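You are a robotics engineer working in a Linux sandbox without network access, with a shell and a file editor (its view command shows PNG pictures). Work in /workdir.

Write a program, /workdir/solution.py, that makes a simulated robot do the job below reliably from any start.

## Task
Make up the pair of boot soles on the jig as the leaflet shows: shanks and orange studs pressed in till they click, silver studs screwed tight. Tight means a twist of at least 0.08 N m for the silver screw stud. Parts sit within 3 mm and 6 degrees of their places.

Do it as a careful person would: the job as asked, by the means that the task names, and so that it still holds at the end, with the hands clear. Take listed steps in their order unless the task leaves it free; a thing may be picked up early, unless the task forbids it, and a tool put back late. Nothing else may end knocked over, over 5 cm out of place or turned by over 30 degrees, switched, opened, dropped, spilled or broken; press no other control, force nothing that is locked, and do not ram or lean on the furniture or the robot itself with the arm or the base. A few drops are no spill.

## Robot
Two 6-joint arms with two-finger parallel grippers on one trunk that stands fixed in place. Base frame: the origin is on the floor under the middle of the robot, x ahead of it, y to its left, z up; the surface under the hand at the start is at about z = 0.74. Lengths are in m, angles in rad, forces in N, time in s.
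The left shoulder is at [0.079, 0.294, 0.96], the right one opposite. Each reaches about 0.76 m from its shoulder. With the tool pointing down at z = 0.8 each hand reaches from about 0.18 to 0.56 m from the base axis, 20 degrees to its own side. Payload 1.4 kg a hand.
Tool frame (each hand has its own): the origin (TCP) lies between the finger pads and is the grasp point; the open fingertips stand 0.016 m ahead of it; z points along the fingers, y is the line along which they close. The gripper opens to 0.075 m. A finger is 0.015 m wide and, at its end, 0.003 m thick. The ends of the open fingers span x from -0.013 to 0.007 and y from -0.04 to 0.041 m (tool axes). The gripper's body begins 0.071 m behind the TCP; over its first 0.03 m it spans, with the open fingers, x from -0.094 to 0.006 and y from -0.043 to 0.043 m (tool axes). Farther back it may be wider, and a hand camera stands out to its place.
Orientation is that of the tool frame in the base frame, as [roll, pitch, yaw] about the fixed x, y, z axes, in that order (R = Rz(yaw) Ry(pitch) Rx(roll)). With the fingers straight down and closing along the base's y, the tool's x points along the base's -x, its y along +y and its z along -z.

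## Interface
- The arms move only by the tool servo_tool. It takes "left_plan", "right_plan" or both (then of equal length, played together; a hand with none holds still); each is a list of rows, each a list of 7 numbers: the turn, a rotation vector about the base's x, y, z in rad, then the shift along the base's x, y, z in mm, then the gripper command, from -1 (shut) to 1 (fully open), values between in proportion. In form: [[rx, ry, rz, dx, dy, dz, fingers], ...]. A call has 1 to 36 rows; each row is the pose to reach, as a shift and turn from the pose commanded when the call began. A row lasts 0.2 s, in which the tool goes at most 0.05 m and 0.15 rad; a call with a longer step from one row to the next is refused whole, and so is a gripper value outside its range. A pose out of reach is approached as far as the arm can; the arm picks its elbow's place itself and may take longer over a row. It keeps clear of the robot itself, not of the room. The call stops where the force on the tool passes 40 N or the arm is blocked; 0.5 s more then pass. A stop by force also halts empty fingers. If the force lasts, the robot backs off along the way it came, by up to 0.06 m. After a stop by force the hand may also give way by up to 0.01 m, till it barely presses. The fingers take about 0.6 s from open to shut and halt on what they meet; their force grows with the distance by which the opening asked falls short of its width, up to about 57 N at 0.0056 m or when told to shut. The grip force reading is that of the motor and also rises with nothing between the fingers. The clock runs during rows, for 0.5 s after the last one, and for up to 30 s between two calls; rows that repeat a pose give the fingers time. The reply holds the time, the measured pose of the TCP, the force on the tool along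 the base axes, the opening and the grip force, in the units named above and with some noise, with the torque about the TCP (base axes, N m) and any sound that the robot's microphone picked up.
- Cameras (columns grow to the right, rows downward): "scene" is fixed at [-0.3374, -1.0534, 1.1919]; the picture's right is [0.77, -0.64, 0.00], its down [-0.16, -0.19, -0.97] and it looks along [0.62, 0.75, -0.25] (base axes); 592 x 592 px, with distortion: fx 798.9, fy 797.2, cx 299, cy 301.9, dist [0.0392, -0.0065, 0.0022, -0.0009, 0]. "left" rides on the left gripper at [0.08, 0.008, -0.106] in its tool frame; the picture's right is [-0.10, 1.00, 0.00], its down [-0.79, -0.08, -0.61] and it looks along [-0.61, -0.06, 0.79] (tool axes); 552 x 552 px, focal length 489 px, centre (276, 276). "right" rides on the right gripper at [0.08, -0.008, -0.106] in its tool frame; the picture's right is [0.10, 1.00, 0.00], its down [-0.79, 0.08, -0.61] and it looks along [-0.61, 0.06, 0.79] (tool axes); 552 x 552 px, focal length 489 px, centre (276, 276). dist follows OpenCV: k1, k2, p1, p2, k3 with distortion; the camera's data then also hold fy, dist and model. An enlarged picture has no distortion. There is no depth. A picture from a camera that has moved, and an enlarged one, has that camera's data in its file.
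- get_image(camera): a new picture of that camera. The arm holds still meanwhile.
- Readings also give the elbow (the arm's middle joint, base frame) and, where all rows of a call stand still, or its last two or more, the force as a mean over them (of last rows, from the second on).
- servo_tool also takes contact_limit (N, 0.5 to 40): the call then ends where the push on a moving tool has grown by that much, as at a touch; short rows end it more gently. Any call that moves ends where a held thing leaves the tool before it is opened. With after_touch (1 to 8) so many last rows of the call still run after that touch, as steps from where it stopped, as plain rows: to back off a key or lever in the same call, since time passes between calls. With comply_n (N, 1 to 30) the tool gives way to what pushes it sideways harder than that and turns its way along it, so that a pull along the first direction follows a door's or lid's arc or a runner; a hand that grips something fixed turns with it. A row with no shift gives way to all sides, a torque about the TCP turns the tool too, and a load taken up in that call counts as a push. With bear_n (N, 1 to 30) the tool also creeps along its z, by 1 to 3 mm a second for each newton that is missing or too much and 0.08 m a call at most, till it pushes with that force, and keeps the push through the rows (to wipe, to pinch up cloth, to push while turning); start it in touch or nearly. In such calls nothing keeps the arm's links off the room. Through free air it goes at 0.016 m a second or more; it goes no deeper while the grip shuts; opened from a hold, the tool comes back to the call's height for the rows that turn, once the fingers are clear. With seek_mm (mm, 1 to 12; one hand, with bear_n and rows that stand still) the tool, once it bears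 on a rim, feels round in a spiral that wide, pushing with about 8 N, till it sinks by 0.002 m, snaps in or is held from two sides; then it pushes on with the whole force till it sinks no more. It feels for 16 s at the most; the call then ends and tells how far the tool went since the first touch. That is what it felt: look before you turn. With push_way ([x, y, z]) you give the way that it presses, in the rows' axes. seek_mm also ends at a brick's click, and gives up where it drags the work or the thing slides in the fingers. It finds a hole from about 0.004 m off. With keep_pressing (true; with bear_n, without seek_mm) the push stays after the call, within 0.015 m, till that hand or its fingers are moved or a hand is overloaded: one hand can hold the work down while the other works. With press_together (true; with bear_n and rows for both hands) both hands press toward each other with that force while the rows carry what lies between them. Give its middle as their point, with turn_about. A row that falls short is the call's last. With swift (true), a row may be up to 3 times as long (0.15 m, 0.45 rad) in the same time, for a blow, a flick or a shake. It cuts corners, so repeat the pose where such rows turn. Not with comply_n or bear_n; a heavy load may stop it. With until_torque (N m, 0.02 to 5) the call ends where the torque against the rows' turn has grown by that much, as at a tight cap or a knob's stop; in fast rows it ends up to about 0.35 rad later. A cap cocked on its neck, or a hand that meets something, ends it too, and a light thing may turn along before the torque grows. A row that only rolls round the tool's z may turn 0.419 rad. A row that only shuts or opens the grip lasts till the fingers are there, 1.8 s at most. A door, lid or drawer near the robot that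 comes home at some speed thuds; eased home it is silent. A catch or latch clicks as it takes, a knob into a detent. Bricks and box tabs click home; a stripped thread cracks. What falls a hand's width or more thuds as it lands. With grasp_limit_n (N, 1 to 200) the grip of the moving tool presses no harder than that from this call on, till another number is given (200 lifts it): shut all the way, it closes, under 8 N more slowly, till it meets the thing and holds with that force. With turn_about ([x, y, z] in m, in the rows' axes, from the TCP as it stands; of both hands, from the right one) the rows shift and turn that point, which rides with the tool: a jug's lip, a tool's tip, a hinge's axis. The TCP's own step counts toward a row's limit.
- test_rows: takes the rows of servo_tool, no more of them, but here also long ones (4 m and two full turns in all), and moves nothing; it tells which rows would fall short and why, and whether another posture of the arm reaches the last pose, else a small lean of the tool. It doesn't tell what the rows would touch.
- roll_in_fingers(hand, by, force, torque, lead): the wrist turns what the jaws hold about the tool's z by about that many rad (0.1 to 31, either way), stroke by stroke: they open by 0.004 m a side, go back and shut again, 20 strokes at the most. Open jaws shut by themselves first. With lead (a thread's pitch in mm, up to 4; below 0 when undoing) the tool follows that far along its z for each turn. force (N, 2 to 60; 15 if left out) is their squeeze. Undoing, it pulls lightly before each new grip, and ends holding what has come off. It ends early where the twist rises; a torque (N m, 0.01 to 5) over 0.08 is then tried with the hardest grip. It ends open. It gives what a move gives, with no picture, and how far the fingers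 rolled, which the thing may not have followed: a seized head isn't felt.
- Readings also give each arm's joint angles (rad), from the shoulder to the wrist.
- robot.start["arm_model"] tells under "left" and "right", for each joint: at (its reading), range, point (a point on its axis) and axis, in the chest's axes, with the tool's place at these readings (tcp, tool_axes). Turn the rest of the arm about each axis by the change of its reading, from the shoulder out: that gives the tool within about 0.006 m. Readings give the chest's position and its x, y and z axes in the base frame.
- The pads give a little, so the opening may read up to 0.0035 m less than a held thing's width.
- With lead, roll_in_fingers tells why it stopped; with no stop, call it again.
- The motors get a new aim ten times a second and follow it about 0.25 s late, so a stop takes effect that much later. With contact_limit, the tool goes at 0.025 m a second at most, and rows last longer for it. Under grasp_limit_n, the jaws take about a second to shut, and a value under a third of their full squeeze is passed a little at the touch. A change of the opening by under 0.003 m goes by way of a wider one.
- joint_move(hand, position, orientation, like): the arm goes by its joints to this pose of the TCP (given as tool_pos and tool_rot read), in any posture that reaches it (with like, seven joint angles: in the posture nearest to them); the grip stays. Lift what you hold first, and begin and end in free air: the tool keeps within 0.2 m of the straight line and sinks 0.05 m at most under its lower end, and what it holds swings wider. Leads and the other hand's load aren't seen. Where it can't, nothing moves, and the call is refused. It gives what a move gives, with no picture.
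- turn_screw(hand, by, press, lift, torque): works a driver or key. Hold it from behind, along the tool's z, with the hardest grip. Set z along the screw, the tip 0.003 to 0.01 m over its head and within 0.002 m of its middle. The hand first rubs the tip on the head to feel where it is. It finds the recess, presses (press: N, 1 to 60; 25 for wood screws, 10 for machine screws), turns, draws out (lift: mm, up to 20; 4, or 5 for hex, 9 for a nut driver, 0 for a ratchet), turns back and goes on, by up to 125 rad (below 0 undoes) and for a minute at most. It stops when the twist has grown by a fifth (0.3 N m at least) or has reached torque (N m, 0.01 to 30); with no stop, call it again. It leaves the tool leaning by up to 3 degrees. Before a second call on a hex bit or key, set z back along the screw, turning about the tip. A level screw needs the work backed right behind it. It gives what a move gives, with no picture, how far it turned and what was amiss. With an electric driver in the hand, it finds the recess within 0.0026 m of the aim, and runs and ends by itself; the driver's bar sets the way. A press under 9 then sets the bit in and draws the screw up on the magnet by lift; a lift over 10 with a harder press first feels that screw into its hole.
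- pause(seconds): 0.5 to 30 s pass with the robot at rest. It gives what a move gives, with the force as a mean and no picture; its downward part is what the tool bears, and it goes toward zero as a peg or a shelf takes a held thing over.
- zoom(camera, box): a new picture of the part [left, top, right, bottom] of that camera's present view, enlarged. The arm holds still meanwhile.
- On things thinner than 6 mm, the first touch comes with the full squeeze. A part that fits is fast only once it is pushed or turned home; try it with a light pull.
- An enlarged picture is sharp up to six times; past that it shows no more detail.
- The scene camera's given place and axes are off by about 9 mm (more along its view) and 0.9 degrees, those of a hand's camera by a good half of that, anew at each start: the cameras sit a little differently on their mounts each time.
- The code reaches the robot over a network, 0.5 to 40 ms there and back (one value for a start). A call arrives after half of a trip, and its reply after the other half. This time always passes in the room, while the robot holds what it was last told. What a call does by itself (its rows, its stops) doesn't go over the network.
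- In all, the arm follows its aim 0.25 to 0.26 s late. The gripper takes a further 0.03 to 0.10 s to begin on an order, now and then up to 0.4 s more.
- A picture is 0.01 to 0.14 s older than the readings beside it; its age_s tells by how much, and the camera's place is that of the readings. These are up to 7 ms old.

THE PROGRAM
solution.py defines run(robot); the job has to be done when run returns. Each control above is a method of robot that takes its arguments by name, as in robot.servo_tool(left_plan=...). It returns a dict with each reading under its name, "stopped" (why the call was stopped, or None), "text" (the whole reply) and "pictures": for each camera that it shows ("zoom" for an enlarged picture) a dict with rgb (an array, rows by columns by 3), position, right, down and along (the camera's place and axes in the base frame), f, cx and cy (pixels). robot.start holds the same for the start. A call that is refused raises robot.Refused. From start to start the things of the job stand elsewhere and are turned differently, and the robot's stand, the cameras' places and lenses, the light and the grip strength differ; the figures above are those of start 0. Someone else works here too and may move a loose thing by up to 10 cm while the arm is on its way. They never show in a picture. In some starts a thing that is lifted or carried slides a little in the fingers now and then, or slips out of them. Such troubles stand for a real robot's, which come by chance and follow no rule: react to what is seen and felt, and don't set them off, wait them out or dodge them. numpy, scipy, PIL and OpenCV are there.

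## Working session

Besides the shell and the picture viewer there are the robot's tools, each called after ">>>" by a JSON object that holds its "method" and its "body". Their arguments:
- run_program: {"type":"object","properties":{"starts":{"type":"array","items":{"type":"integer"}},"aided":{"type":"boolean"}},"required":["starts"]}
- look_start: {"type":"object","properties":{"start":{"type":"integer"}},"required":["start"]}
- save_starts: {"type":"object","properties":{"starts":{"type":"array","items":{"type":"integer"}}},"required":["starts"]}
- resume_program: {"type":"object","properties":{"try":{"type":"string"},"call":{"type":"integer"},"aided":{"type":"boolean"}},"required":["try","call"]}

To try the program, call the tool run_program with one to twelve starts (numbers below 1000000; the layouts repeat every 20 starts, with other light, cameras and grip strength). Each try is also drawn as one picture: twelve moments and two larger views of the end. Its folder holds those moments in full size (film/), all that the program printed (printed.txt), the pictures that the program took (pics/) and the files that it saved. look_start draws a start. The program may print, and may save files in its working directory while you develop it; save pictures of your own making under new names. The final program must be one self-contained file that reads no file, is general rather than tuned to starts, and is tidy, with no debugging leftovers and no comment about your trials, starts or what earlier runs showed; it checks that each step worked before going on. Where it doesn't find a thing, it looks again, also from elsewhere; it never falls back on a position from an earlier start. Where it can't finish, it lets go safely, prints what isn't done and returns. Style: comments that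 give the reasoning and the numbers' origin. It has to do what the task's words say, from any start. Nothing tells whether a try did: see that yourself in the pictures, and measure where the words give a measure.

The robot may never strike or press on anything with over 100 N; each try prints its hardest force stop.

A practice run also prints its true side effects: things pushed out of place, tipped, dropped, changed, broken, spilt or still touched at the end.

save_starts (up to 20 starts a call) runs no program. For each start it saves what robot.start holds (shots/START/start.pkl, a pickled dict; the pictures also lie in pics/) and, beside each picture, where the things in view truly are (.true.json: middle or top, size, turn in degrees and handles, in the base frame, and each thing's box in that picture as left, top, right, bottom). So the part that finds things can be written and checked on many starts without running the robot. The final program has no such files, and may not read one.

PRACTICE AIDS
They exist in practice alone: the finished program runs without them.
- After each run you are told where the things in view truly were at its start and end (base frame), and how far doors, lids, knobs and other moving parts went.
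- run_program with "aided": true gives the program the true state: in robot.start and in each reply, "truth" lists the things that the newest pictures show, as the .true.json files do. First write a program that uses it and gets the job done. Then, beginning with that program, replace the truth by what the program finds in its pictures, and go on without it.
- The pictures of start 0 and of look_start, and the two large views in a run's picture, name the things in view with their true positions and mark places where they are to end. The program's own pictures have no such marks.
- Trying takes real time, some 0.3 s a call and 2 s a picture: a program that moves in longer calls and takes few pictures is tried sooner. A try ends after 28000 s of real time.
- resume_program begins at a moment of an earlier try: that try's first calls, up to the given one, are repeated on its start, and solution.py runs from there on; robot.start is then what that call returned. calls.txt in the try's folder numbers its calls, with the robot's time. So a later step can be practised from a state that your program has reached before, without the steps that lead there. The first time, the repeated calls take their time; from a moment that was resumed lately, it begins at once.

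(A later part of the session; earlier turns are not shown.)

```bash
cd /workdir && cat src/f_work.py
```

```text
# ---------------------------------------------------------------- the work

def persist(step, tries=5):
    """Repeats a step that runs into trouble; each try begins by looking again."""
    for left in reversed(range(tries)):
        try:
            return step()
        except Trouble as trouble:
            if not left:
                raise
            print(f"Trying again: {trouble}.")


class Worker:
    """One arm, which makes up the sole on its side, and what it has found out.

    `fitted`, shared by both, lists what is on the jig as (part, seat in the jig's frame)."""

    # Where to aim at each try to get pegs into holes, in mm along and across the camera's line of
    # sight, which tells depth worst. The chamfers catch within 1.6 mm.
    AIMS = [(0, 0), (1.6, 0), (-1.6, 0), (3.2, 0), (-3.2, 0), (0, 1.3), (0, -1.3)]

    def __init__(self, robot, side, fitted):
        self.arm, self.side, self.sign, self.fitted = Arm(robot, side), side, SIDES[side], fitted
        self.sole = SOLES[side]
        self.jig = self.tray = None
        self.loose = []                     # (part, pose) of what was last seen lying about
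        self.part = self.held = None        # what is in the hand, and its pose in the tool's frame
        self.felt = False                   # whether its distance from the camera is known by touch
        self.fast = False                   # whether it has been put in, so that it must not be lifted
        self.parked = False

    def park(self):
        if not self.parked:
            self.arm.go(hand_pose(np.array([0.3, self.sign * 0.36, TABLE_Z + 0.2]), 0, 0))
        self.parked = True

    # ---- finding things

    def search(self, what, spot, first):
        """Looks down at the bench from one place after another, until spot(view) finds the thing."""
        places = [(x, self.sign * y) for x in (0.43, 0.33, 0.53) for y in (0.3, 0.4, 0.18, 0.06, -0.04)]
        for x, y in [first] + sorted(places, key=lambda p: norm(np.subtract(p, first))):
            self.arm.go(hand_pose(np.array([x, y, TABLE_Z + 0.16]), 0, 15 * DEG * (x > 0.5)), FULL_OPENING)
            found = spot(self.arm.look())
            if found is not None:
                return found
        raise Trouble(f"the {self.side} hand did not find the {what}")

    def jig_marks(self, sides):
        """What shows of the jig on these sides: the printed outline, or the sole that covers it.
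        Until both soles are on, the plate's edges count as well."""
        seated = [side for side in sides if any(part is SOLES[side] for part, _ in self.fitted)]
        bare = [print_marks(side) for side in sides if side not in seated]
        bare += [plate_sides()] if bare else []
        return lambda view, T: bare + [m.placed(sole_seat(side)) for side in seated
                                       for m in SOLES[side].marks(view, T @ sole_seat(side))]

    def survey(self):
        """Finds the sole and the jig, and from several views of them the errors of camera and arm."""
        arm, s, sightings, mounts = self.arm, self.sign, [], []

        def keep(thing, z, fit):
            """Returns the thing's pose in the light of all sightings so far."""
            seen = inv(fit.view.camera) @ fit.T
            sightings.append((thing, z, arm.q, seen @ pose(MIDDLE)))
            mounts.extend(m for m in [arm.find_mount(fit.view)] if m is not None)
            if mounts:
                arm.mount = nudged(arm.mount, np.median([gap(arm.mount, m) for m in mounts], axis=0))
            arm.calibrate(sightings)
            return arm.T @ arm.mount @ seen

        def look_again(T, marks, point, heading, tilt):
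            arm.go(hand_pose(at(T, np.array(point) * MM), yaw_of(T) + heading * DEG, tilt * DEG))
            view = arm.look()
            fits = (Fit(view, marks, T, slack(8, 8, 2, 2), MIDDLE, search) for search in (40, 80))
            return next((fit for fit in fits if good(fit, 100, 0.7)), None)

        # Someone may shift the sole between two looks, so each sighting of it stands alone.
        top = BOARD_Z + SOLE_THICK
        self.tray = keep("sole", top, self.search(self.sole.name, self.sole.sight, (0.42, s * 0.4)))
        fit = look_again(self.tray, self.sole.marks, (40, 0, 50), 0, 42)
        self.loose = [(self.sole, keep("sole again", top, fit))] if fit else []
        self.jig = keep("jig", JIG_Z, self.search("jig", sight_jig, (0.41, s * 0.04)))
        for place in ((0, s * 50, 100), -s * 85, 15), ((100, s * 50, 75), -s * 25, 43):
            fit = look_again(self.jig, self.jig_marks(SIDES), *place)
            if fit is None:
                raise Trouble(f"the {self.side} hand lost sight of the jig")
            self.jig = keep("jig", JIG_Z, fit)
        if not mounts:
            raise Trouble(f"the {self.side} camera did not make out its fingers")

        # A held sole hides its pins and most of the print. So the jig is measured now, with the
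        # empty hand, in the very posture in which the sole will be brought.
        seat = raised(self.jig @ sole_seat(self.side), HEEL_PIN)
        arm.go(arm.over(self.grip_at(seat @ self.sole.waist, self.tilt_for(self.sole, sole_seat(self.side))), 8 * MM))
        fit = Fit(arm.look(), self.jig_marks(SIDES), self.jig, slack(3, 2, 0.7, 1), MIDDLE, 20)
        if not good(fit, 60, 0.7):
            raise Trouble(f"the {self.side} hand did not see the jig from close by")
        self.jig = fit.T

    def locate(self, part):
        """The nearest loose part of this kind; looks for it if none is known."""
        def known():
            return min((T for kind, T in self.loose if kind is part), key=lambda T: T[0, 3], default=None)

        def spot(view):
            kinds = [part] if part is self.sole else [BAR, SHANK, ORANGE, SILVER]
            self.loose = [(kind, T) for kind in kinds for T in kind.find(view) if not self.on_jig(T)]
            return known()
        # The small parts stand in line some 130 mm inward of where the sole lay.
        inward = 0 if part is self.sole else -self.sign * 130 * MM
        return known() if known() is not None else self.search(part.name, spot, at(self.tray, [-50 * MM, inward, 0])[:2])

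    def on_jig(self, T):
        x, y, _ = at(inv(self.jig), T[:3, 3]) - MIDDLE
        return abs(x) < 0.14 and abs(y) < 0.11

    # ---- taking

    @staticmethod
    def grip_at(waist, tilt, skew=0.0, roll=0.0, opening=0.0):
        """The tool's pose with the lower fingertip 1.6 mm over the ground that a part rests on."""
        point = waist[:3, 3] + UP * (1.6 * MM + abs(np.sin(roll)) * opening / 2)
        corner = CORNER * [min(1, tilt / (45 * DEG)) ** 2, 1, 1]       # upright fingers take it in their middle
        return hand_pose(point + UP * (CORNER - corner)[0] * np.sin(tilt), yaw_of(waist) + skew, tilt, roll, corner)

    def tilt_for(self, part, seat):
        """The least lean of the fingers with which the arm reaches this seat."""
        waist = raised(self.jig @ seat @ part.waist, part.pins[0][1])
        for tilt in np.arange(part.least_tilt, 50, 2) * DEG:
            if self.arm.reaches(self.grip_at(waist, tilt)):
                break
        return tilt

    @staticmethod
    def opening_for(part, skew, roll):
        """9 mm to spare on each side; less when the fingers lean sideways, as one then stands high."""
        return min(FULL_OPENING, (part.width + 25 * MM * abs(np.sin(skew))) / np.cos(skew) + (12 if roll else 18) * MM
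                   + FULL_OPENING * (part.width > 0.04))

    def plan_grip(self, part, T, tilt):
        """The turn by which to take a part, and the tilt, skew and roll of the fingers: within reach,
        near the tilt asked, and with no other part in the camera's way."""
        arm, options = self.arm, []
        others = np.array([P[:3, 3] - T[:3, 3] for _, P in self.loose if P is not T]).reshape(-1, 3)
        for turn in np.arange(0, 2 * np.pi - 1e-6, part.period):
            waist = T @ pose(R=rot(UP * turn)) @ part.waist
            off = wrap(yaw_of(waist) - arm.bearing(waist))
            in_line = np.clip(1 - abs(others @ waist[:3, 1]) / (16 * MM), 0, 1).sum()
            if abs(off) < 150 * DEG:
                options += [(abs(off) / DEG / 10 + 5 * in_line + more + skew + 3 * roll, turn, tilt + more * DEG,
                             -np.sign(off) * skew * DEG, -np.sign(off) * roll * DEG)
                            for more in range(0, max(1, 45 - int(tilt / DEG)), 2) for skew in part.skews for roll in part.rolls]
        for _, turn, *grip in sorted(options):
            waist = T @ pose(R=rot(UP * turn)) @ part.waist
            if arm.reaches(self.grip_at(waist, *grip)):
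                return turn, grip
        raise Trouble(f"the {part.name} lies out of the {self.side} hand's reach")

    def take(self, part, tilt):
        arm = self.arm
        T = self.locate(part)
        turn, grip = self.plan_grip(part, T, tilt)
        self.loose = [(kind, P) for kind, P in self.loose if P is not T]
        opening = self.opening_for(part, *grip[1:])
        T = first = T @ pose(R=rot(UP * turn))

        def tool():
            return self.grip_at(T @ part.waist, *grip, opening)

        def see(guess, room):
            fit = Fit(arm.look(), part.marks, guess, room, part.middle, 30)
            if not good(fit, 30, 0.5) or norm(gap(first, fit.T)[:3]) > 12 * MM:
                self.loose = []
                raise Trouble(f"the {part.name} is no longer where it was seen")
            return fit.T
        arm.go(arm.over(tool(), 22 * MM), opening)
        T = see(part.settled(T), slack(2, 1.2, 0.3, 2))
        arm.land(raised(tool(), 1.5 * MM))
        if part is self.sole:
            T = see(T, slack(2, 1, 0.3, 2))
        else:
            # The camera sees a small part at a grazing angle, so its distance hangs on the height
            # of the ground. A light touch with the fingertips tells that height.
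            arm.press(arm.fingertips(), 2)
            T = see(raised(T, arm.fingertips()[2] - T[2, 3]), slack(3, 0.2, 0.3, 2))
        arm.settle(tool())
        # Fingers that close much askew ride up on a part, so they only turn it, for the next try.
        askew = abs(grip[1]) > 36 * DEG
        arm.jaws(part.width + 8 * MM if askew else 0)
        width, arm.clicked = arm.opening, False
        if askew or abs(width - part.width) > 4 * MM:
            arm.jaws(opening)
            self.loose = []
            raise Trouble(f"the {part.name} lay askew" if askew else
                          f"the fingers closed to {width / MM:.0f} mm on the {part.name}")
        # The closing fingers centre the part and square it up.
        waist = inv(arm.T) @ flat(*(T @ part.waist)[:3, 3], heading_of(arm.T))
        waist[1, 3] = 0
        self.part, self.held = part, waist @ inv(part.waist)

    # ---- putting

    def carried(self):
        return self.arm.T @ self.held

    def sight(self):
        """The direction from the camera to the held part."""
        way = self.carried()[:3, 3] - (self.arm.T @ self.arm.mount)[:3, 3]
        return way / norm(way)

    def see_held(self, view, floor):
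        """Measures how the part sits in the fingers; what is below `floor` is in a hole."""
        arm, part, guess = self.arm, self.part, self.carried()
        if arm.opening < part.width - 4 * MM:
            raise Trouble(f"the {part.name} slipped out of the fingers")

        def measure(T, freedom, search):
            # Between the pads it can slide and pitch, but hardly anything else.
            room = np.array([1.2 * MM, 0.6 * MM, 1.2 * MM, 2 * DEG, 1.5 * DEG, 1.5 * DEG]) * freedom
            return Fit(view, lambda *seen: part.marks(*seen, floor), T, room, part.waist[:3, 3], search)
        fit = measure(guess, 1, 4)
        for search in (16, 32, 56):
            if not good(fit, 20, part.sure):        # it may have slid; a new place must fit clearly better
                slid = measure(measure(guess, 4, search).T, 3, 4)
                fit = slid if slid.count > 1.25 * fit.count else fit
        if not good(fit, 20, 0.45):
            raise Trouble(f"the {part.name} does not show in the fingers as it should")
        # A small part's size tells its distance to some 3 mm only. Unless it has plainly slid,
        # the distance is kept from the grip, or as it was felt.
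        shift, sight = fit.T[:3, 3] - guess[:3, 3], self.sight()
        slid = norm(np.cross(shift, sight)) > 1.5 * MM
        keep = part is not self.sole and not (slid and abs(shift @ sight) > 4 * MM)
        self.held = inv(arm.T) @ pose(-sight * (shift @ sight) * keep) @ fit.T
        self.felt &= not slid
        part.hide(view, fit.T)

    def see_jig(self, view, jig, room):
        for kind, seat in self.fitted:
            if kind not in SOLES.values():
                kind.hide(view, jig @ seat)
        sides = [self.side] if self.part.pegged else SIDES
        fit = Fit(view, self.jig_marks(sides), jig, room, MIDDLE, 20 if room[0] > 1.5 * MM else 8)
        if not good(fit, 30, 0.5):
            raise Trouble(f"the {self.side} hand does not see where the {self.part.name} goes")
        return fit.T

    def see_work(self, jig, near=True):
        """Measures the part in the hand and the jig in one picture; returns the jig."""
        view = self.arm.look()
        self.see_held(view, (jig @ sole_seat(self.side))[2, 3])
        if self.part is self.sole:      # too little shows to tell more than the play in the first joint
            return self.see_jig(view, self.jig, np.array([0.5 * MM, 1.5 * MM, 0.4 * MM, *[0.2 * DEG] * 3]))
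        return self.see_jig(view, jig, slack(1.5, 0.3, 0.2, 0.5) if near else slack(3, 2, 1, 1))

    def misses(self, seat):
        """How far each of the held part's pegs or holes is from its place."""
        points = np.array([point for point, _ in self.part.pins])
        return at(self.carried(), points) - at(seat, points)

    def enter(self, seat):
        """Brings the held part down until its pegs are in their holes, or its holes on their pins.
        Returns the jig as last seen.

        A peg that has missed sticks where it stands, so each new try begins with a lift."""
        arm, part, jig = self.arm, self.part, self.jig
        (lead, first), *rest = part.pins
        later = [(point, height) for point, height in rest if height < first]
        lead = lead if later else np.mean([point for point, _ in part.pins], 0)

        def tool(height, aside=np.zeros(3)):
            return pose(aside) @ raised(jig @ seat, height) @ inv(self.held)

        def hover(aside):
            """2 mm up. The press that follows draws the hand inward by a third of that."""
            return tool(first + 2 * MM, aside + arm.outward(jig @ seat) * 0.7 * MM)

        def is_in(mouth, jig):
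            return self.misses(jig @ seat)[:, 2].max() < mouth - part.entered

        beside = rot(UP * arm.bearing(jig @ seat)) @ [-1, self.sign, 0] * (3.6 if part.pegged else 5.3) * MM
        arm.go(arm.over(hover(beside * (part is not self.sole)), 10 * MM))
        jig, self.felt = self.see_work(jig, near=False), False
        for aim in self.AIMS:
            if not self.felt and part is not self.sole:
                # It is first set down beside its place, where its height is known. Along the line of
                # sight, that gives its distance (to 0.25 mm in height, against 1.5 mm from the grip).
                arm.land(hover(beside))
                arm.press(at(self.carried(), lead), 2)
                jig, sight = self.see_work(jig, near=False), self.sight()
                short = first - self.misses(jig @ seat)[:, 2].min()
                farther = short * sight[2] / (sight[2] ** 2 + (0.25 / 1.5) ** 2)
                self.held, self.felt = inv(arm.T) @ pose(sight * farther) @ self.carried(), True
            aside = rot(UP * heading_of(arm.T)) @ [*aim, 0] * MM * (0.35 if part is self.sole else 1)
            for _ in range(4):
                arm.land(hover(aside))
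                jig = self.see_work(jig)
                if norm(gap(arm.T, hover(aside))[:2]) < 0.8 * MM:
                    break
            arm.press(at(self.carried(), lead), 2, stir=1.5)
            if not is_in(first, self.see_work(jig)):
                continue
            for point, mouth in later:      # gently: pushed so far from the grip, a sole pivots in the fingers
                arm.creep(tool(mouth - 5 * MM))
                arm.press(at(self.carried(), point), 0, stir=1)
            if all(is_in(mouth, self.see_work(jig)) for _, mouth in later):
                return jig
        raise Trouble(f"the {part.name} did not find its place")

    def proud(self, jig, seat):
        """How high the held part stands over its seat. Its pegs are in their holes, so it must
        be where the line of sight passes over them."""
        miss, sight = self.misses(self.see_work(jig, near=False) @ seat).mean(0), self.sight()
        return miss[2] - sight[2] * (miss[:2] @ sight[:2]) / (sight[:2] @ sight[:2])

    def let_go(self):
        self.arm.jaws(self.part.width + 12 * MM)
        self.part, self.held, self.fast = None, None, False

    def bring(self, part, seat, start):
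        """Takes a part, enters it and begins with start(jig), as often as need be. Returns the jig."""
        def once():
            if self.part and self.arm.opening < part.width - 4 * MM:
                self.part, self.loose = None, []
            if self.part is None:
                self.take(part, self.tilt_for(part, seat))
            jig = self.enter(seat)
            start(jig)
            self.fast = True
            return jig
        return persist(once)

    # ---- the leaflet's steps

    def lay(self, part, seat):
        """A sole or the bar: onto the pins, and down until it rests."""
        def lower(jig):
            for _ in range(3):
                self.arm.creep(raised(jig @ seat, -3 * MM) @ inv(self.held))
                jig = self.see_work(jig)
                if self.misses(jig @ seat)[:, 2].max() < 1.5 * MM:
                    return
            raise Trouble(f"the {part.name} sticks on its pins")
        self.bring(part, seat, lower)
        self.let_go()

    def push(self, point):
        """Harder and harder until it clicks, which takes about 5 N. Returns whether it did."""
        arm = self.arm
        for force in (5, 7.5, 10):
            if arm.clicked or arm.press(point, force):
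                break
        arm.press(point, 0)
        return arm.clicked

    def press_in(self, part, seat):
        """A shank or an orange stud."""
        arm = self.arm

        def push_held(jig):
            if not self.push(self.carried()[:3, 3]) and self.proud(jig, seat) > 3 * MM:
                raise Trouble(f"the {part.name} did not go in")
        top = at(self.bring(part, seat, push_held) @ seat, UP * part.body[:, 2].max())
        self.let_go()

        def push_on_top():
            """Freed from the grip it stands straight in its holes, and the shut fingers press it home."""
            above = hand_pose(top + UP * 2 * MM, heading_of(arm.T), self.tilt_for(part, seat), held=CORNER)
            arm.go(arm.over(above, 10 * MM), 0)
            arm.settle(above)
            if not self.push(top):
                raise Trouble(f"the {part.name} did not click")
        if not arm.clicked:
            persist(push_on_top, 3)

    def screw_in(self, part, seat):
        """A silver stud: half turns with a light grip, then a measured twist."""
        arm, strokes = self.arm, iter(range(1, 20))
        grip = lead = None

        def start_of(jig, stroke):
            return raised(jig @ seat, max(0, THREAD_LENGTH - stroke * THREAD_PITCH / 2)) @ inv(grip)

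        def half_turn(jig, stroke):
            """Commanded poses, clockwise, 7.5 degrees apart."""
            return [pose(lead) @ arm.aim(about((jig @ seat)[:3, 3], -UP * a) @ start_of(jig, stroke))
                    for a in np.linspace(0, np.pi, 25)]

        def start_thread(jig):
            """With a third of the push that entered it. A light pull then tells whether it may be let go:
            in free air that lifts the hand by over 3 mm."""
            nonlocal grip, lead
            grip, lead = self.held, arm.lead[:3] + gap(arm.rest, arm.sent)[:3] / 3
            arm.send(half_turn(jig, 0)[1:], until_torque=0.15)
            arm.rest, height = arm.sent, arm.T[2, 3]
            arm.press(self.carried()[:3, 3], -2)
            if arm.T[2, 3] > height + 2.5 * MM:
                raise Trouble(f"the thread of the {part.name} did not take")
            arm.press(self.carried()[:3, 3], 0)

        def turn_home():
            nonlocal lead
            for stroke in strokes:
                start, path = start_of(jig, stroke), half_turn(jig, stroke)
                turned = wrap(heading_of(start) - heading_of(arm.T) - np.pi / 2) + np.pi / 2
                arm.set_jaws(26 * MM)       # clear of the hexagon's corners
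                arm.send([arm.sent] + path[int(np.clip(turned / np.pi * 24, 0, 24)):0:-3] + path[:1] * 2, swift=True)
                lead = np.clip(lead + 0.6 * gap(arm.T, start)[:3], -4 * MM, 4 * MM)
                arm.jaws(part.width - 3 * MM)
                if arm.opening < part.width - 2 * MM:
                    raise Trouble(f"the {part.name} is no longer between the fingers")
                # A swift stroke would overshoot the stop, so the one that may reach it is slow.
                path, swift = half_turn(jig, stroke), (stroke + 1) * THREAD_PITCH / 2 < THREAD_LENGTH
                stopped = arm.send(path[3::3] if swift else path[1:], until_torque=0.15, swift=swift)
                if stopped and self.tighten((jig @ seat)[:3, 3]) and self.proud(jig, seat) < 1.5 * MM:
                    return
            raise Trouble(f"the {part.name} did not get tight")
        jig = self.bring(part, seat, start_thread)
        persist(turn_home, 3)
        self.let_go()

    def tighten(self, axis):
        """Winds up the wrist by some 0.1 N m a step. As much again of the reading may be its own
        friction, so a reading of 0.25 leaves well over the 0.08 N m that is asked."""
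        arm = self.arm
        for _ in range(10):
            arm.send([about(axis, -UP * 0.012) @ arm.sent] * 2)
            if arm.twist() > 0.25:
                arm.send([arm.read] * 2)
                return True
        return False

    def seat_on_sole(self, xy, yaw):
        """A seat in the jig's frame; yaw(bearing) gives the heading of the fingers there."""
        seat = sole_seat(self.side) @ pose(on_sole(self.side, xy))
        return seat @ pose(R=rot(UP * yaw(self.arm.bearing(self.jig @ seat) - yaw_of(self.jig))))

    def steps(self, kind):
        """For each part of this kind: how it is put in, the part, and its seat in the jig's frame."""
        if kind == "sole":
            return [(self.lay, self.sole, sole_seat(self.side))]
        if kind == "clamp bar":
            return [(self.lay, BAR, flat(0, 0, SOLE_THICK, -self.sign * np.pi / 2))]
        if kind == "shank":
            return [(self.press_in, SHANK, self.seat_on_sole(np.mean(SHANK_HOLES, 0), lambda b: 0))]
        if kind == "orange studs":
            return [(self.press_in, ORANGE, self.seat_on_sole(xy, lambda b: b)) for xy in ORANGE_HOLES]
        return [(self.screw_in, SILVER, self.seat_on_sole(xy, lambda b: b + np.pi / 2)) for xy in SILVER_HOLES]

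    def finds(self, part):
        try:
            return self.locate(part) is not None
        except Trouble:
            return False

    def withdraw(self):
        """Lays what is still in the hand on the board, where the sole lay, and stands aside."""
        if self.part and not self.fast:
            x, y, _ = at(self.tray, MIDDLE - self.part.middle)
            height = BOARD_Z + self.part.top + PEG_LENGTH * self.part.pegged
            self.arm.go(flat(x, y, height, yaw_of(self.tray)) @ inv(self.held))
        if self.part:
            self.let_go()
        self.park()
```

```bash
cd /workdir && cat src/g_run.py dev/harness.py dev/full.py dev/cfg.py build.sh sl.sh dev/stat.py dev/ed.py
```

```text
# The leaflet's order. No side is named for the clamp bar: it is laid by the arm that finds it.
ORDER = [("sole", "right"), ("sole", "left"), ("clamp bar", None), ("shank", "right"), ("shank", "left"),
         ("orange studs", "left"), ("orange studs", "right"), ("silver studs", "right"), ("silver studs", "left")]


def run(robot):
    fitted, todo = [], list(ORDER)
    workers = {side: Worker(robot, side, fitted) for side in SIDES}

    def use(side):
        """The arms share the space over the jig, so the other one stands aside."""
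        workers["left" if side == "right" else "right"].park()
        workers[side].parked = False
        return workers[side]

    try:
        for side in SIDES:
            persist(lambda: use(side).survey())
        while todo:
            kind, side = todo[0]
            worker = use(side or ("right" if use("right").finds(BAR) else "left"))
            for put, part, seat in worker.steps(kind):
                put(part, seat)
                fitted.append((part, seat))
            todo.pop(0)
        print("Both soles are made up.")
    except Trouble as trouble:
        print(f"Stopped, because {trouble}. Not done or not finished:",
              ", ".join(f"{side or 'the'} {kind}" for kind, side in todo))
    for worker in sorted(workers.values(), key=lambda w: w.parked):
        try:
            persist(worker.withdraw, 2)
        except Trouble as trouble:
            print(f"The {worker.side} hand could not stand aside, because {trouble}.")

# ======================= development harness =======================
import pickle as _pk, os as _os, time as _tm, sys as _sys, traceback as _tb
np.set_printoptions(precision=1,suppress=True,linewidth=220,formatter={'float':lambda x:'%.1f'%x})
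_F=open('dev.txt','w',buffering=1)
def LOG(*a): print(*a,file=_F)
def mmdeg(g): return np.r_[g[:3]*1e3,g[3:6]/DEG,g[6:]]
class Rob:
    def __init__(s,r,n=0): s.r=r;s.n=n;s.pics=0;s.start=r.start;s.Refused=r.Refused;s.truth=r.start.get('truth')
    def __getattr__(s,k):
        f=getattr(s.r,k)
        def g(**kw):
            s.n+=1;t0=_tm.time();out=f(**kw)
            if 'truth' in out: s.truth=out['truth']
            if 'pictures' in out and out['pictures']: s.pics+=1
            fr=_sys._getframe(1);st=[]
            while fr and len(st)<4:
                if fr.f_code.co_name[0] not in '_<' and fr.f_code.co_name not in('play','see'): st.append(fr.f_code.co_name)
                fr=fr.f_back
            h='left' if 'left_plan' in kw or kw.get('hand')=='left' or kw.get('camera')=='left' else 'right'
            opt={a:b for a,b in kw.items() if not a.endswith('_plan')}
            if k in('get_image','zoom'): LOG(f'#{s.n} pic {s.pics} {h}',st[1:3],'%.1fs'%(_tm.time()-t0));return out
            known=('mean force','stops so far','_tool_','_ft_','_grip','_joint a','_elbow','chest','truth','text','pictures','time_s','stopped','joints allow')
            extra={a:b for a,b in out.items() if not any(x in a for x in known)}
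            rows=kw.get(h+'_plan')
            LOG(f'#{s.n} t={out.get("time_s")} {k if k!="servo_tool" else ""} {h}',"<".join(st[1:]),opt or '',(len(rows),np.array(rows[-1][3:6])) if rows else '','->',np.array(out[h+'_tool_pos'])*1e3,'F',out[h+'_ft_force'],'M',out[h+'_ft_torque'],'w',out[h+'_grip_width'],out[h+'_gripper_force'],out['stopped'] or '',extra or '','%.1fs'%(_tm.time()-t0))
            odd=[l for l in out['text'].split('\n') if not any(l.startswith(p) for p in('left_','right_','time_s','chest','left joints','right joints','truth'))]
            if odd: LOG('   TEXT',odd)
            return out
        return g
ROB=None
_fit0=Fit.__init__;_ov={}
def _fit(self,view,marks,guess,*a,**k):
    _fit0(self,view,marks,guess,*a,**k)
    who=_sys._getframe(1).f_code.co_name
    if who=='find_mount': LOG('   mount',round(self.share,2),mmdeg(self.x));return
    LOG('   fit',who,'share %.2f n %d'%(self.share,self.count),'x',mmdeg(self.x),'doubt',mmdeg(self.doubt[:6]),'T',self.T[:3,3]*1e3,rotvec(self.T[:3,:3])/DEG)
    if _ov.get('n')!=ROB.pics: _ov.update(n=ROB.pics,A=cv2.resize(view.rgb,None,fx=2,fy=2,interpolation=cv2.INTER_CUBIC))
    A=_ov['A']
    for m,P,uv,n,_ in self.laid():
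        off,ok=m.trace(view,uv,n,2)
        for u,o,kk in zip(uv,off,ok): cv2.circle(A,(int(u[0]*2),int(u[1]*2)),0,(0,255,0) if kk and abs(o)<1.2 else (255,0,255),2)
    cv2.imwrite('o%03d.jpg'%ROB.pics,A[...,::-1],[1,85])
Fit.__init__=_fit
_look0=Arm.look
def _look(self,*a,**k):
    v=_look0(self,*a,**k)
    _pk.dump(dict(pic=v.picture,camera=v.camera,T=self.T,q=self.q,opening=self.opening,side=self.side,truth=ROB.truth),open('v%03d.pkl'%ROB.pics,'wb'))
    return v
Arm.look=_look
_PARTS={p.name:p for p in [BAR,SHANK,ORANGE,SILVER,*SOLES.values()]}
def checkpoint(name,W):
    class P(_pk.Pickler):
        def persistent_id(s,o): return 'rob' if o is ROB else o.name if isinstance(o,Part) else None
    st={k:({a:b for a,b in vars(w).items() if a not in('arm',)},{a:b for a,b in vars(w.arm).items() if a not in('joints','reply')},vars(w.arm.joints)) for k,w in W.items()}
    P(open(f'ck_{ROB.n}.pkl','wb')).dump(st);LOG('CHECKPOINT',name,ROB.n)
def restore(run,n):
    import glob
    class U(_pk.Unpickler):
        def persistent_load(s,i): return ROB if i=='rob' else _PARTS[i]
    out={}
    for k,(w,a,j) in U(open(glob.glob(f'/workdir/runs/{run}*/ck_{n}.pkl')[0],'rb')).load().items():
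        W=Worker.__new__(Worker);W.__dict__.update(w)
        W.arm=Arm.__new__(Arm);W.arm.__dict__.update(a);W.arm.joints=Joints.__new__(Joints);W.arm.joints.__dict__.update(j);out[k]=W
    return out
_miss0=Worker.misses
def _miss(self,seat):
    m=_miss0(self,seat);R=rot(UP*self.arm.bearing(seat));LOG('   MISS',self.part.name,(m@R*1e3).round(1).tolist(),'lean',rotvec(self.carried()[:3,:3]@seat[:3,:3].T)/DEG,'held',self.held[:3,3]*1e3,'tilt %.1f'%(180-lean_of(self.arm.T)/DEG));return m
Worker.misses=_miss
_creep0=Arm.creep
_land0=Arm.land
def _land(self,T):
    m=_land0(self,T);R=rot(UP*self.bearing(self.T));e=gap(T,self.T)
    LOG('   LAND lead',self.lead[:3]@R*1e3,self.lead[3:]/DEG,'off',e[:3]@R*1e3,e[3:]/DEG);return m
_press0=Arm.press
def _press(self,*a,**k):
    T=self.T;out=_press0(self,*a,**k);R=rot(UP*self.bearing(T));e=gap(T,self.T)
    LOG('   PRESS',a[1:],k,'moved',e[:3]@R*1e3,e[3:]/DEG);return out
Arm.press=_press
Arm.land=_land
def print(*a,_p=print,**k):
    _p(*a,**k)
    if not k: _p('PRINT',*a,file=_F)
def _creep(self,*stops,**k):
    w=gap(self.T,stops[-1]);R=rot(UP*self.bearing(self.T));_creep0(self,*stops,**k);e=gap(stops[-1],self.T)
    LOG('   CREEP',_sys._getframe(1).f_code.co_name,'way',w[:3]@R*1e3,w[3:]/DEG,'off',e[:3]@R*1e3,e[3:]/DEG)
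Arm.creep=_creep
_send0=Arm.send;_MV=open('moves.pkl','wb')
def _send(self,poses,**k):
    q0=self.q;c0=self.joints.solve(self.sent,self.q,False)
    out=_send0(self,poses,**k)
    prev=[T for T in poses if not np.allclose(T,poses[-1])]
    c=self.joints.solve(self.sent,self.q,False)
    _pk.dump(dict(n=ROB.n,side=self.side,q0=q0,c0=c0,q=self.q,c=c,cprev=self.joints.solve(prev[-1],self.q,False) if prev else c0,who=[_sys._getframe(i).f_code.co_name for i in(1,2)],rows=len(poses),opening=self.opening,out=out),_MV);_MV.flush()
    return out
Arm.send=_send
def zoomat(side,box): return ROB.zoom(camera=side,box=[int(b) for b in box])
_proud0=Worker.proud
def _proud(self,*a):
    p=_proud0(self,*a);LOG('   PROUD %.1f'%(p/MM));return p
Worker.proud=_proud
def run(robot):
    global ROB
    resume=RESUME if robot.start['time_s']>1 else None
    ROB=Rob(robot,resume[1] if resume else 0)
    if resume:
        W=restore(*resume)
        for w in W.values(): w.felt=w.fast=w.arm.clicked=False
    else:
        fitted=[];W={s:Worker(ROB,s,fitted) for s in SIDES}
    def use(s):
        W['left' if s=='right' else 'right'].park();W[s].parked=False;return W[s]
    if not resume:
        for s in('left','right'):
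            w=use(s);persist(w.survey);LOG('errors',w.arm.errors/DEG,'mount',w.arm.mount[:3,3]*1e3,'jig',w.jig[:3,3]*1e3,rotvec(w.jig[:3,:3])/DEG)
        checkpoint('survey',W)
    fitted=W['left'].fitted;k=0
    for kind,s in ORDER:
        s=s or 'right'
        for do,part,seat in W[s].steps(kind):
            k+=1
            if k<=len(fitted): continue
            if k>(RLAST if resume else LAST): return
            LOG('=====',k,s,part.name,_tm.strftime('%H:%M:%S'))
            use(s);do(part,seat);fitted.append((part,seat));checkpoint(part.name,W)
    for w in W.values(): w.park()
RESUME=None;RLAST=14;LAST=13
#!/bin/bash
# usage: build.sh [suffix files]
cd /workdir; cat src/[a-y]_*.py "$@" > solution.py; python3 -m py_compile solution.py; wc -l solution.py
#!/bin/bash
# show the dev log of the newest (or given) run
R=$(ls -d /workdir/runs/${1}* | tail -1); date; echo $R; sed "s/'\(left\|right\)_mean force': \[[^]]*\],\? \?//g; s/{}//; s/<<module>//; s/array//g" $R/dev.txt | cut -c1-${2:-260}
import re,sys,glob
for run in sys.argv[1:]:
  for d in sorted(glob.glob(f'/workdir/runs/{run}*')):
    print(d);cur=None;out=[];t=0
    for l in open(d+'/dev.txt'):
        m=re.match(r'#\d+ t=([\d.]+)',l)
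        if m: t=float(m[1])
        if l.startswith('====='): cur=dict(name=l[6:].strip(),miss=[],t0=t,notes=[],tilt='',held='',strokes=0);out.append(cur)
        if cur is None:
            if l.startswith('PRINT'): print('  ',l.strip())
            continue
        cur['t1']=t
        if l.startswith('   MISS'):
            m=re.search(r'(\[\[.*\]\]).*held (\[.*\]) tilt ([\d.]+)',l);p=eval(m[1]);s='('+' '.join('%.1f,%.1f,%.1f'%tuple(x) for x in p[:1] if len(p)==1 or 'shank' in l) + ' | '.join('%.1f,%.1f,%.1f'%tuple(x) for x in p if len(p)>1 and 'shank' not in l)+')'
            if not cur['miss'] or cur['miss'][-1]!=s: cur['miss'].append(s)
            cur['tilt']=m[3];cur['held']=m[2]
        if l.startswith('PRINT'): cur['notes'].append(l[6:].strip()[:150])
        if 'until_torque' in l: cur['strokes']+=1
        if 'heard' in l and l.startswith('#') and 'snap' not in l: cur['notes'].append(l[l.index('heard'):].strip()[:40])
    for c in out: print(' ',c['name'],'%ds'%(c['t1']-c['t0']),'tilt',c['tilt'],'held',c['held'],'strokes %d'%c['strokes'] if c['strokes'] else '',' '.join(c['miss'][:14]),len(c['miss']),*c['notes'])
def sub(f,a,b):
    s=open(f).read(); assert s.count(a)==1,(f,a,s.count(a)); open(f,'w').write(s.replace(a,b))
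def cut(f,a,b,new):
    s=open(f).read();i=s.index(a);j=s.index(b,i) if b else len(s);open(f,'w').write(s[:i]+new+s[j:])
A,B,C,D,E,F=['/workdir/src/'+n+'.py' for n in('a_geom','b_parts','c_vision','d_joints','e_arm','f_work')]
```

```bash
cd /workdir && python3 dev/stat.py 028 | cut -c1-330; ls runs | tail -12
```

```text
/workdir/runs/028_start26
  1 right right sole 05:46:18 41s tilt 28.7 held [32.0 1.8 -5.6]  (-0.4,0.1,17.3 | -0.8,-0.6,16.9) (-0.9,0.2,6.1 | -0.9,0.2,6.3) (-0.8,0.1,0.3 | -0.8,0.0,0.4) 3
  2 left left sole 05:47:15 33s tilt 27.9 held [32.1 -1.9 -5.1]  (-0.3,-0.2,16.9 | -0.5,0.3,16.4) (-0.4,-0.1,7.1 | -0.4,-0.2,6.6) (-0.4,-0.5,0.4 | -0.4,-0.4,0.4) 3
  3 right clamp bar 05:48:01 82s tilt 42.7 held [7.6 -0.1 21.5]  (-3.8,-5.4,16.5 | -3.2,-5.8,16.6) (-0.3,-0.2,6.4 | 0.2,-0.5,4.9) (-0.0,0.2,1.7 | -0.2,0.3,0.5) (0.3,0.4,0.1 | 0.2,0.5,0.3) 4 Trying again: the clamp bar lay askew.
  4 right shank 05:50:13 38s tilt 26.3 held [2.8 -0.5 21.0]  (-2.6,-2.6,7.6) (0.0,-0.0,1.5) 2
  5 left shank 05:51:17 59s tilt 25.6 held [3.3 -0.2 20.8]  (-3.1,1.5,7.2) (0.9,0.2,1.3) 2
  6 left orange stud 05:52:51 39s tilt 45.4 held [10.5 -0.1 17.5]  (-0.1,4.4,6.9) (-0.5,-0.2,0.8) 2
  7 left orange stud 05:53:57 41s tilt 39.7 held [8.7 -0.3 20.1]  (-2.0,3.7,7.1) (-1.0,-0.2,1.3) 2
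  8 left orange stud 05:55:06 30s tilt 33.9 held [8.0 0.1 20.6]  (-2.8,4.6,7.0) (-0.7,-0.1,1.0) 2
  9 left orange stud 05:56:05 163s tilt 34.0 held [5.3 -0.0 18.8]  (-1.4,2.4,7.0) (-7.5,-0.9,2.7) (-1.0,2.1,9.3) (0.9,0.1,7.1) (3.7,-1.2,6.9) (-1.9,3.2,7.2) (3.2,-0.0,6.6) (4.2,3.2,6.6) (1.0,1.7,6.5) (6.4,-0.9,6.3) (-3.9,4.3,6.6) 11 Trying again: the orange stud does not show in the fingers as it should. Trying again: the orange
/workdir/runs/028_start29
  1 right right sole 05:47:04 38s tilt 28.3 held [30.4 1.2 -3.6]  (-0.2,-0.0,17.6 | -0.6,-0.6,16.5) (-0.3,-0.1,5.8 | -0.3,-0.1,5.6) (-0.6,0.2,1.1 | -0.6,0.3,1.1) 3
  2 left left sole 05:47:57 60s tilt 28.2 held [31.1 -1.2 -3.6]  (-1.1,-0.6,18.8 | -1.4,0.1,18.2) (-0.6,-0.6,4.6 | -0.5,-0.7,4.2) (-0.3,-0.5,1.2 | -0.2,-0.7,1.1) 3 Trying again: the left arm was stopped: stopped in row 12 (left hand): the held thing left the tool; the commanded pose is now the measured one.
  3 right clamp bar 05:49:27 67s tilt 42.9 held [6.0 0.1 19.7]  (-3.8,-5.0,14.3 | -3.8,-5.0,14.3) (-0.1,0.2,7.7 | -0.2,0.2,5.9) (0.4,1.1,0.9 | 0.3,1.1,-0.0) 3 Trying again: the clamp bar lay askew.
  4 right shank 05:51:06 46s tilt 25.4 held [5.0 -0.0 22.4]  (-4.1,-1.3,7.6) (0.7,0.5,1.3) 2
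  5 left shank 05:52:17 43s tilt 26.1 held [4.9 -0.3 20.6]  (-2.4,1.9,7.4) (0.7,0.2,0.7) 2
  6 left orange stud 05:53:24 36s tilt 42.6 held [9.5 -0.2 18.8]  (-4.1,5.1,6.9) (-0.8,-0.2,1.0) 2
  7 left orange stud 05:54:26 33s tilt 40.8 held [7.3 -0.0 17.9]  (-2.1,3.3,6.7) (-0.7,-0.2,1.0) 2
  8 left orange stud 05:55:22 35s tilt 35.1 held [8.4 0.3 20.4]  (-1.6,4.4,6.7) (-0.5,-0.3,0.8) 2
  9 left orange stud 05:56:26 30s tilt 27.5 held [5.0 0.1 20.0]  (-2.7,4.6,6.5) (-0.7,0.1,1.0) 2
  10 right orange stud 05:57:24 66s tilt 55.6 held [12.0 -0.4 17.3]  (-2.7,-2.9,6.5) (2.1,0.3,6.3) (3.0,-0.3,6.4) (-1.4,-0.4,0.9) (-1.4,-0.3,1.3) 5
  11 right orange stud 05:59:27 35s tilt 45.0 held [11.2 0.0 17.6]  (-2.7,-4.4,6.8) (0.1,-0.0,0.9) 2
  12 right orange stud 06:00:29 40s tilt 40.5 held [9.0 0.0 18.8]  (-2.7,-3.8,6.8) (-0.1,-0.1,0.9) 2
  13 right orange stud 06:01:48 39s tilt 34.0 held [5.7 -0.1 19.9]  (-3.1,-3.3,6.7) (-0.5,-0.2,1.0) 2
/workdir/runs/028_start30
  1 right right sole 05:46:18 36s tilt 27.8 held [30.7 1.3 -3.8]  (-0.5,-0.2,17.0 | -0.8,-0.6,16.1) (-0.6,0.2,7.0 | -0.6,0.2,6.6) (-0.4,-0.0,0.7 | -0.4,-0.0,0.2) 3
  2 left left sole 05:47:11 33s tilt 28.5 held [31.7 -1.5 -4.6]  (-0.6,-0.2,17.9 | -0.8,0.2,16.7) (-1.1,-0.4,4.8 | -1.0,-0.5,4.5) (-0.8,-0.4,0.8 | -0.7,-0.7,1.1) 3
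  3 right clamp bar 05:47:55 51s tilt 35.3 held [3.7 -0.2 20.9]  (-5.6,-4.4,14.4 | -5.1,-4.8,14.3) (-0.3,-0.0,7.6 | 0.0,-0.3,6.4) (-0.0,-0.1,2.3 | -0.2,-0.0,0.9) (1.0,0.5,-0.2 | 0.8,0.6,0.5) 4
  4 right shank 05:49:20 40s tilt 25.7 held [4.3 -0.3 19.7]  (-3.4,-2.5,7.0) (0.1,0.0,1.6) 2
  5 left shank 05:50:26 42s tilt 25.2 held [5.3 -0.3 18.9]  (-3.4,3.4,6.5) (0.3,-0.1,1.6) 2
  6 left orange stud 05:51:37 34s tilt 39.5 held [7.4 -0.1 19.0]  (-2.1,3.2,6.6) (0.4,-0.1,0.7) 2
  7 left orange stud 05:52:36 36s tilt 35.4 held [5.5 -0.2 20.2]  (-2.8,4.5,6.6) (-1.0,-0.2,1.1) 2
  8 left orange stud 05:53:35 32s tilt 30.1 held [5.1 -0.0 20.2]  (-2.9,3.6,6.6) (0.3,0.0,-0.1) 2
  9 left orange stud 05:54:30 35s tilt 26.5 held [3.7 0.0 19.5]  (-3.0,3.2,6.8) (-0.4,-0.1,0.8) 2
  10 right orange stud 05:55:28 37s tilt 42.7 held [10.4 -0.6 18.0]  (-1.2,-4.4,6.8) (-1.0,-0.6,-1.5) 2
  11 right orange stud 05:56:32 38s tilt 39.3 held [8.5 -0.8 19.6]  (-2.7,-4.2,6.8) (-1.1,-0.7,-1.8) 2
  12 right orange stud 05:57:43 34s tilt 33.3 held [6.1 -0.1 19.0]  (-2.9,-3.6,6.9) (-0.6,0.1,1.0) 2
  13 right orange stud 05:58:45 31s tilt 27.5 held [5.2 -0.2 19.3]  (-1.9,-2.0,6.7) (-0.6,0.1,1.0) 2
/workdir/runs/028_start31
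  1 right right sole 05:46:14 40s tilt 28.2 held [31.6 1.4 -3.6]  (-0.5,0.0,16.3 | -0.8,-0.5,15.4) (-0.8,0.5,6.2 | -0.8,0.5,6.1) (-0.7,0.3,1.2 | -0.8,0.2,1.3) 3
  2 left left sole 05:47:12 33s tilt 28.6 held [33.4 -1.3 -3.8]  (-0.7,-0.4,16.0 | -0.8,-0.1,14.5) (-1.0,-0.4,4.7 | -1.0,-0.5,4.3) (-0.8,-0.4,1.4 | -0.8,-0.5,0.9) 3
  3 right clamp bar 05:47:56 69s tilt 43.0 held [5.5 0.6 20.9]  (-5.1,-5.8,14.2 | -4.8,-6.0,14.2) (-0.1,0.6,6.7 | -0.2,0.7,5.5) (-0.1,0.7,1.1 | -0.3,0.8,0.3) 3 Trying again: the clamp bar lay askew.
  4 right shank 05:49:45 41s tilt 25.6 held [3.9 0.1 20.6]  (-3.3,-1.1,7.3) (0.2,-0.1,0.7) 2
  5 left shank 05:50:49 68s tilt 25.5 held [4.6 -0.1 19.4]  (-3.9,3.6,6.7) (-0.0,-0.2,2.6) 2 Trying again: the shank is no longer where it was seen.
  6 left orange stud 05:52:39 38s tilt 38.9 held [9.1 -0.2 20.0]  (-2.4,4.8,6.7) (0.2,-0.2,-0.4) 2
  7 left orange stud 05:53:41 43s tilt 34.2 held [7.4 -0.0 18.4]  (-3.9,3.9,6.6) (-0.5,-0.1,1.1) 2
  8 left orange stud 05:54:52 39s tilt 27.3 held [3.4 0.3 18.8]  (-5.2,2.3,6.4) (-0.4,0.2,1.0) 2 heard': 'pop'} 6.2s
  9 left orange stud 05:56:08 45s tilt 25.5 held [4.1 -0.0 19.4]  (-4.5,2.8,6.4) (-1.0,0.0,-0.6) 2 Trying again: the orange stud does not show in the fingers as it should. Trying again: the orange stud does not show in the fingers as it should. Trying again: the orange stud does not show in the fingers as it should.
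  10 right orange stud 05:57:45 92s tilt 53.5 held [10.1 -0.1 16.7]  (-4.5,-2.2,6.5) (2.0,-0.0,6.3) (3.4,0.6,6.3) (0.8,2.4,6.3) (4.2,1.0,6.2) (-1.8,-0.3,0.3) (-2.1,-0.3,1.6) 7
  11 right orange stud 06:00:49 31s tilt 43.9 held [10.1 -0.1 19.0]  (-1.7,-3.0,6.9) (-1.0,-0.2,1.1) 2
  12 right orange stud 06:01:52 50s tilt 39.0 held [6.8 -0.1 19.8]  (-3.8,-1.6,7.0) (3.9,-0.3,6.6) (4.4,1.7,6.7) (-1.0,0.0,1.2) 4
  13 right orange stud 06:03:58 35s tilt 31.6 held [5.8 -0.3 20.0]  (-3.4,-3.4,7.0) (-0.1,0.0,0.8) 2
/workdir/runs/028_start32
  1 right right sole 05:47:05 32s tilt 28.2 held [31.4 1.5 -4.2]  (-0.9,-0.1,16.9 | -1.2,-0.7,16.5) (-0.0,-0.3,7.7 | 0.0,-0.3,7.2) (-0.8,0.2,0.2 | -0.7,0.3,0.4) 3
  2 left left sole 05:47:47 33s tilt 28.2 held [30.8 -1.5 -4.0]  (-0.6,-0.3,18.0 | -0.8,0.0,17.2) (-0.8,-0.4,6.7 | -0.8,-0.4,5.9) (-0.5,-0.3,0.6 | -0.5,-0.5,0.4) 3
  3 right clamp bar 05:48:37 71s tilt 42.8 held [6.6 -0.1 18.6]  (-2.7,-6.7,15.9 | -2.4,-6.8,16.1) (-1.0,-1.3,7.7 | -1.1,-1.3,5.8) (-0.1,-0.6,0.5 | -0.0,-0.7,0.6) 3 Trying again: the clamp bar lay askew.
  4 right shank 05:50:27 48s tilt 26.2 held [4.1 0.3 21.1]  (-0.7,-3.5,7.6) (1.3,-0.3,0.9) 2
  5 left shank 05:51:48 43s tilt 24.9 held [4.2 0.1 19.5]  (-4.3,4.0,6.2) (0.1,-0.3,1.4) 2
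  6 left orange stud 05:52:56 36s tilt 37.7 held [7.5 0.0 18.3]  (-5.0,3.3,6.7) (-0.3,-0.3,0.8) 2
  7 left orange stud 05:53:54 40s tilt 33.4 held [6.5 0.2 17.8]  (-7.6,3.9,6.2) (-1.4,0.0,1.2) 2
  8 left orange stud 05:55:01 37s tilt 27.8 held [5.1 0.6 19.5]  (-5.5,3.9,6.6) (-1.0,0.5,-0.8) 2
  9 left orange stud 05:56:00 35s tilt 26.1 held [4.4 0.2 19.9]  (-3.1,2.4,6.5) (-1.2,0.1,-0.8) 2
  10 right orange stud 05:57:00 59s tilt 50.7 held [9.6 0.3 17.7]  (-1.8,-3.4,6.7) (2.2,1.1,6.4) (2.6,0.6,6.5) (-1.9,-0.1,-0.2) 4
  11 right orange stud 05:58:47 34s tilt 42.5 held [9.1 0.0 18.6]  (-2.9,-3.0,7.0) (-0.9,0.2,1.1) 2
  12 right orange stud 05:59:43 32s tilt 37.5 held [8.4 0.1 18.7]  (-1.9,-4.2,7.0) (-0.3,0.1,-0.2) 2
  13 right orange stud 06:00:41 36s tilt 32.7 held [6.0 0.3 19.8]  (-1.8,-4.0,7.0) (-0.5,-0.2,1.1) 2
/workdir/runs/028_start33
  1 right right sole 05:46:16 36s tilt 28.3 held [32.1 2.0 -4.6]  (-0.4,0.0,16.3 | -0.4,0.1,15.3) (-0.8,0.4,7.7 | -0.8,0.4,7.6) (-0.1,0.0,0.1 | -0.1,-0.1,0.1) 3
  2 left left sole 05:47:09 44s tilt 28.4 held [30.8 -1.5 -3.9]  (5.9,-2.7,24.6 | 5.7,-2.5,26.4) (-0.6,-0.5,18.3 | -0.8,-0.1,17.2) (-0.7,-0.5,6.8 | -0.6,-0.8,6.3) (-0.4,-0.2,0.6 | -0.2,-0.5,0.4) 4
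  3 right clamp bar 05:48:10 46s tilt 42.8 held [3.8 -0.1 23.4]  (-4.8,-5.0,15.2 | -4.9,-4.9,14.2) (0.3,0.8,9.0 | 0.9,0.4,8.2) (0.8,0.7,0.7 | 0.5,0.9,0.2) 3
  4 right shank 05:49:27 36s tilt 26.5 held [4.1 0.2 23.1]  (-2.6,-3.8,7.5) (0.4,-0.3,0.9) 2
  5 left shank 05:50:31 42s tilt 25.5 held [5.4 -0.2 19.8]  (-2.9,4.4,6.8) (0.6,0.0,1.3) 2
  6 left orange stud 05:51:39 46s tilt 40.6 held [8.7 -1.0 19.8]  (-3.6,3.7,6.6) (2.6,-0.5,6.4) (-1.6,-1.3,-1.0) 3
  7 left orange stud 05:53:05 35s tilt 36.4 held [7.5 -0.5 19.7]  (-2.0,4.3,6.8) (-0.9,-0.5,-0.8) 2
  8 left orange stud 05:54:01 33s tilt 30.0 held [5.5 0.5 19.8]  (-1.7,2.0,6.6) (-0.5,-0.1,0.9) 2
  9 left orange stud 05:55:00 29s tilt 25.7 held [4.5 0.1 19.5]  (-3.9,1.8,6.8) (-0.8,-0.0,1.2) 2
  10 right orange stud 05:55:52 79s tilt 53.4 held [9.7 0.1 17.5]  (-2.7,-5.8,6.7) (3.0,-1.6,6.5) (1.3,-0.7,6.2) (-2.1,-0.1,0.9) (-1.9,-0.3,1.0) 5
  11 right orange stud 05:58:35 46s tilt 40.4 held [8.4 -0.1 18.8]  (-3.0,-4.8,7.0) (3.7,2.3,6.5) (-0.7,-0.1,1.0) 3
  12 right orange stud 06:00:00 52s tilt 36.7 held [6.9 -0.0 19.6]  (-2.6,-3.2,6.8) (2.0,3.4,6.8) (4.2,1.2,6.4) (-0.6,-0.1,1.2) 4
  13 right orange stud 06:01:51 65s tilt 32.3 held [5.0 -0.2 19.9]  (-2.9,-3.4,7.1) (1.1,1.6,6.4) (2.3,0.1,6.7) (-0.7,0.0,1.3) 4
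024_start2
025_start1
025_start7
026_start1
026_start8
027_start8
028_start26
028_start29
028_start30
028_start31
028_start32
028_start33
```

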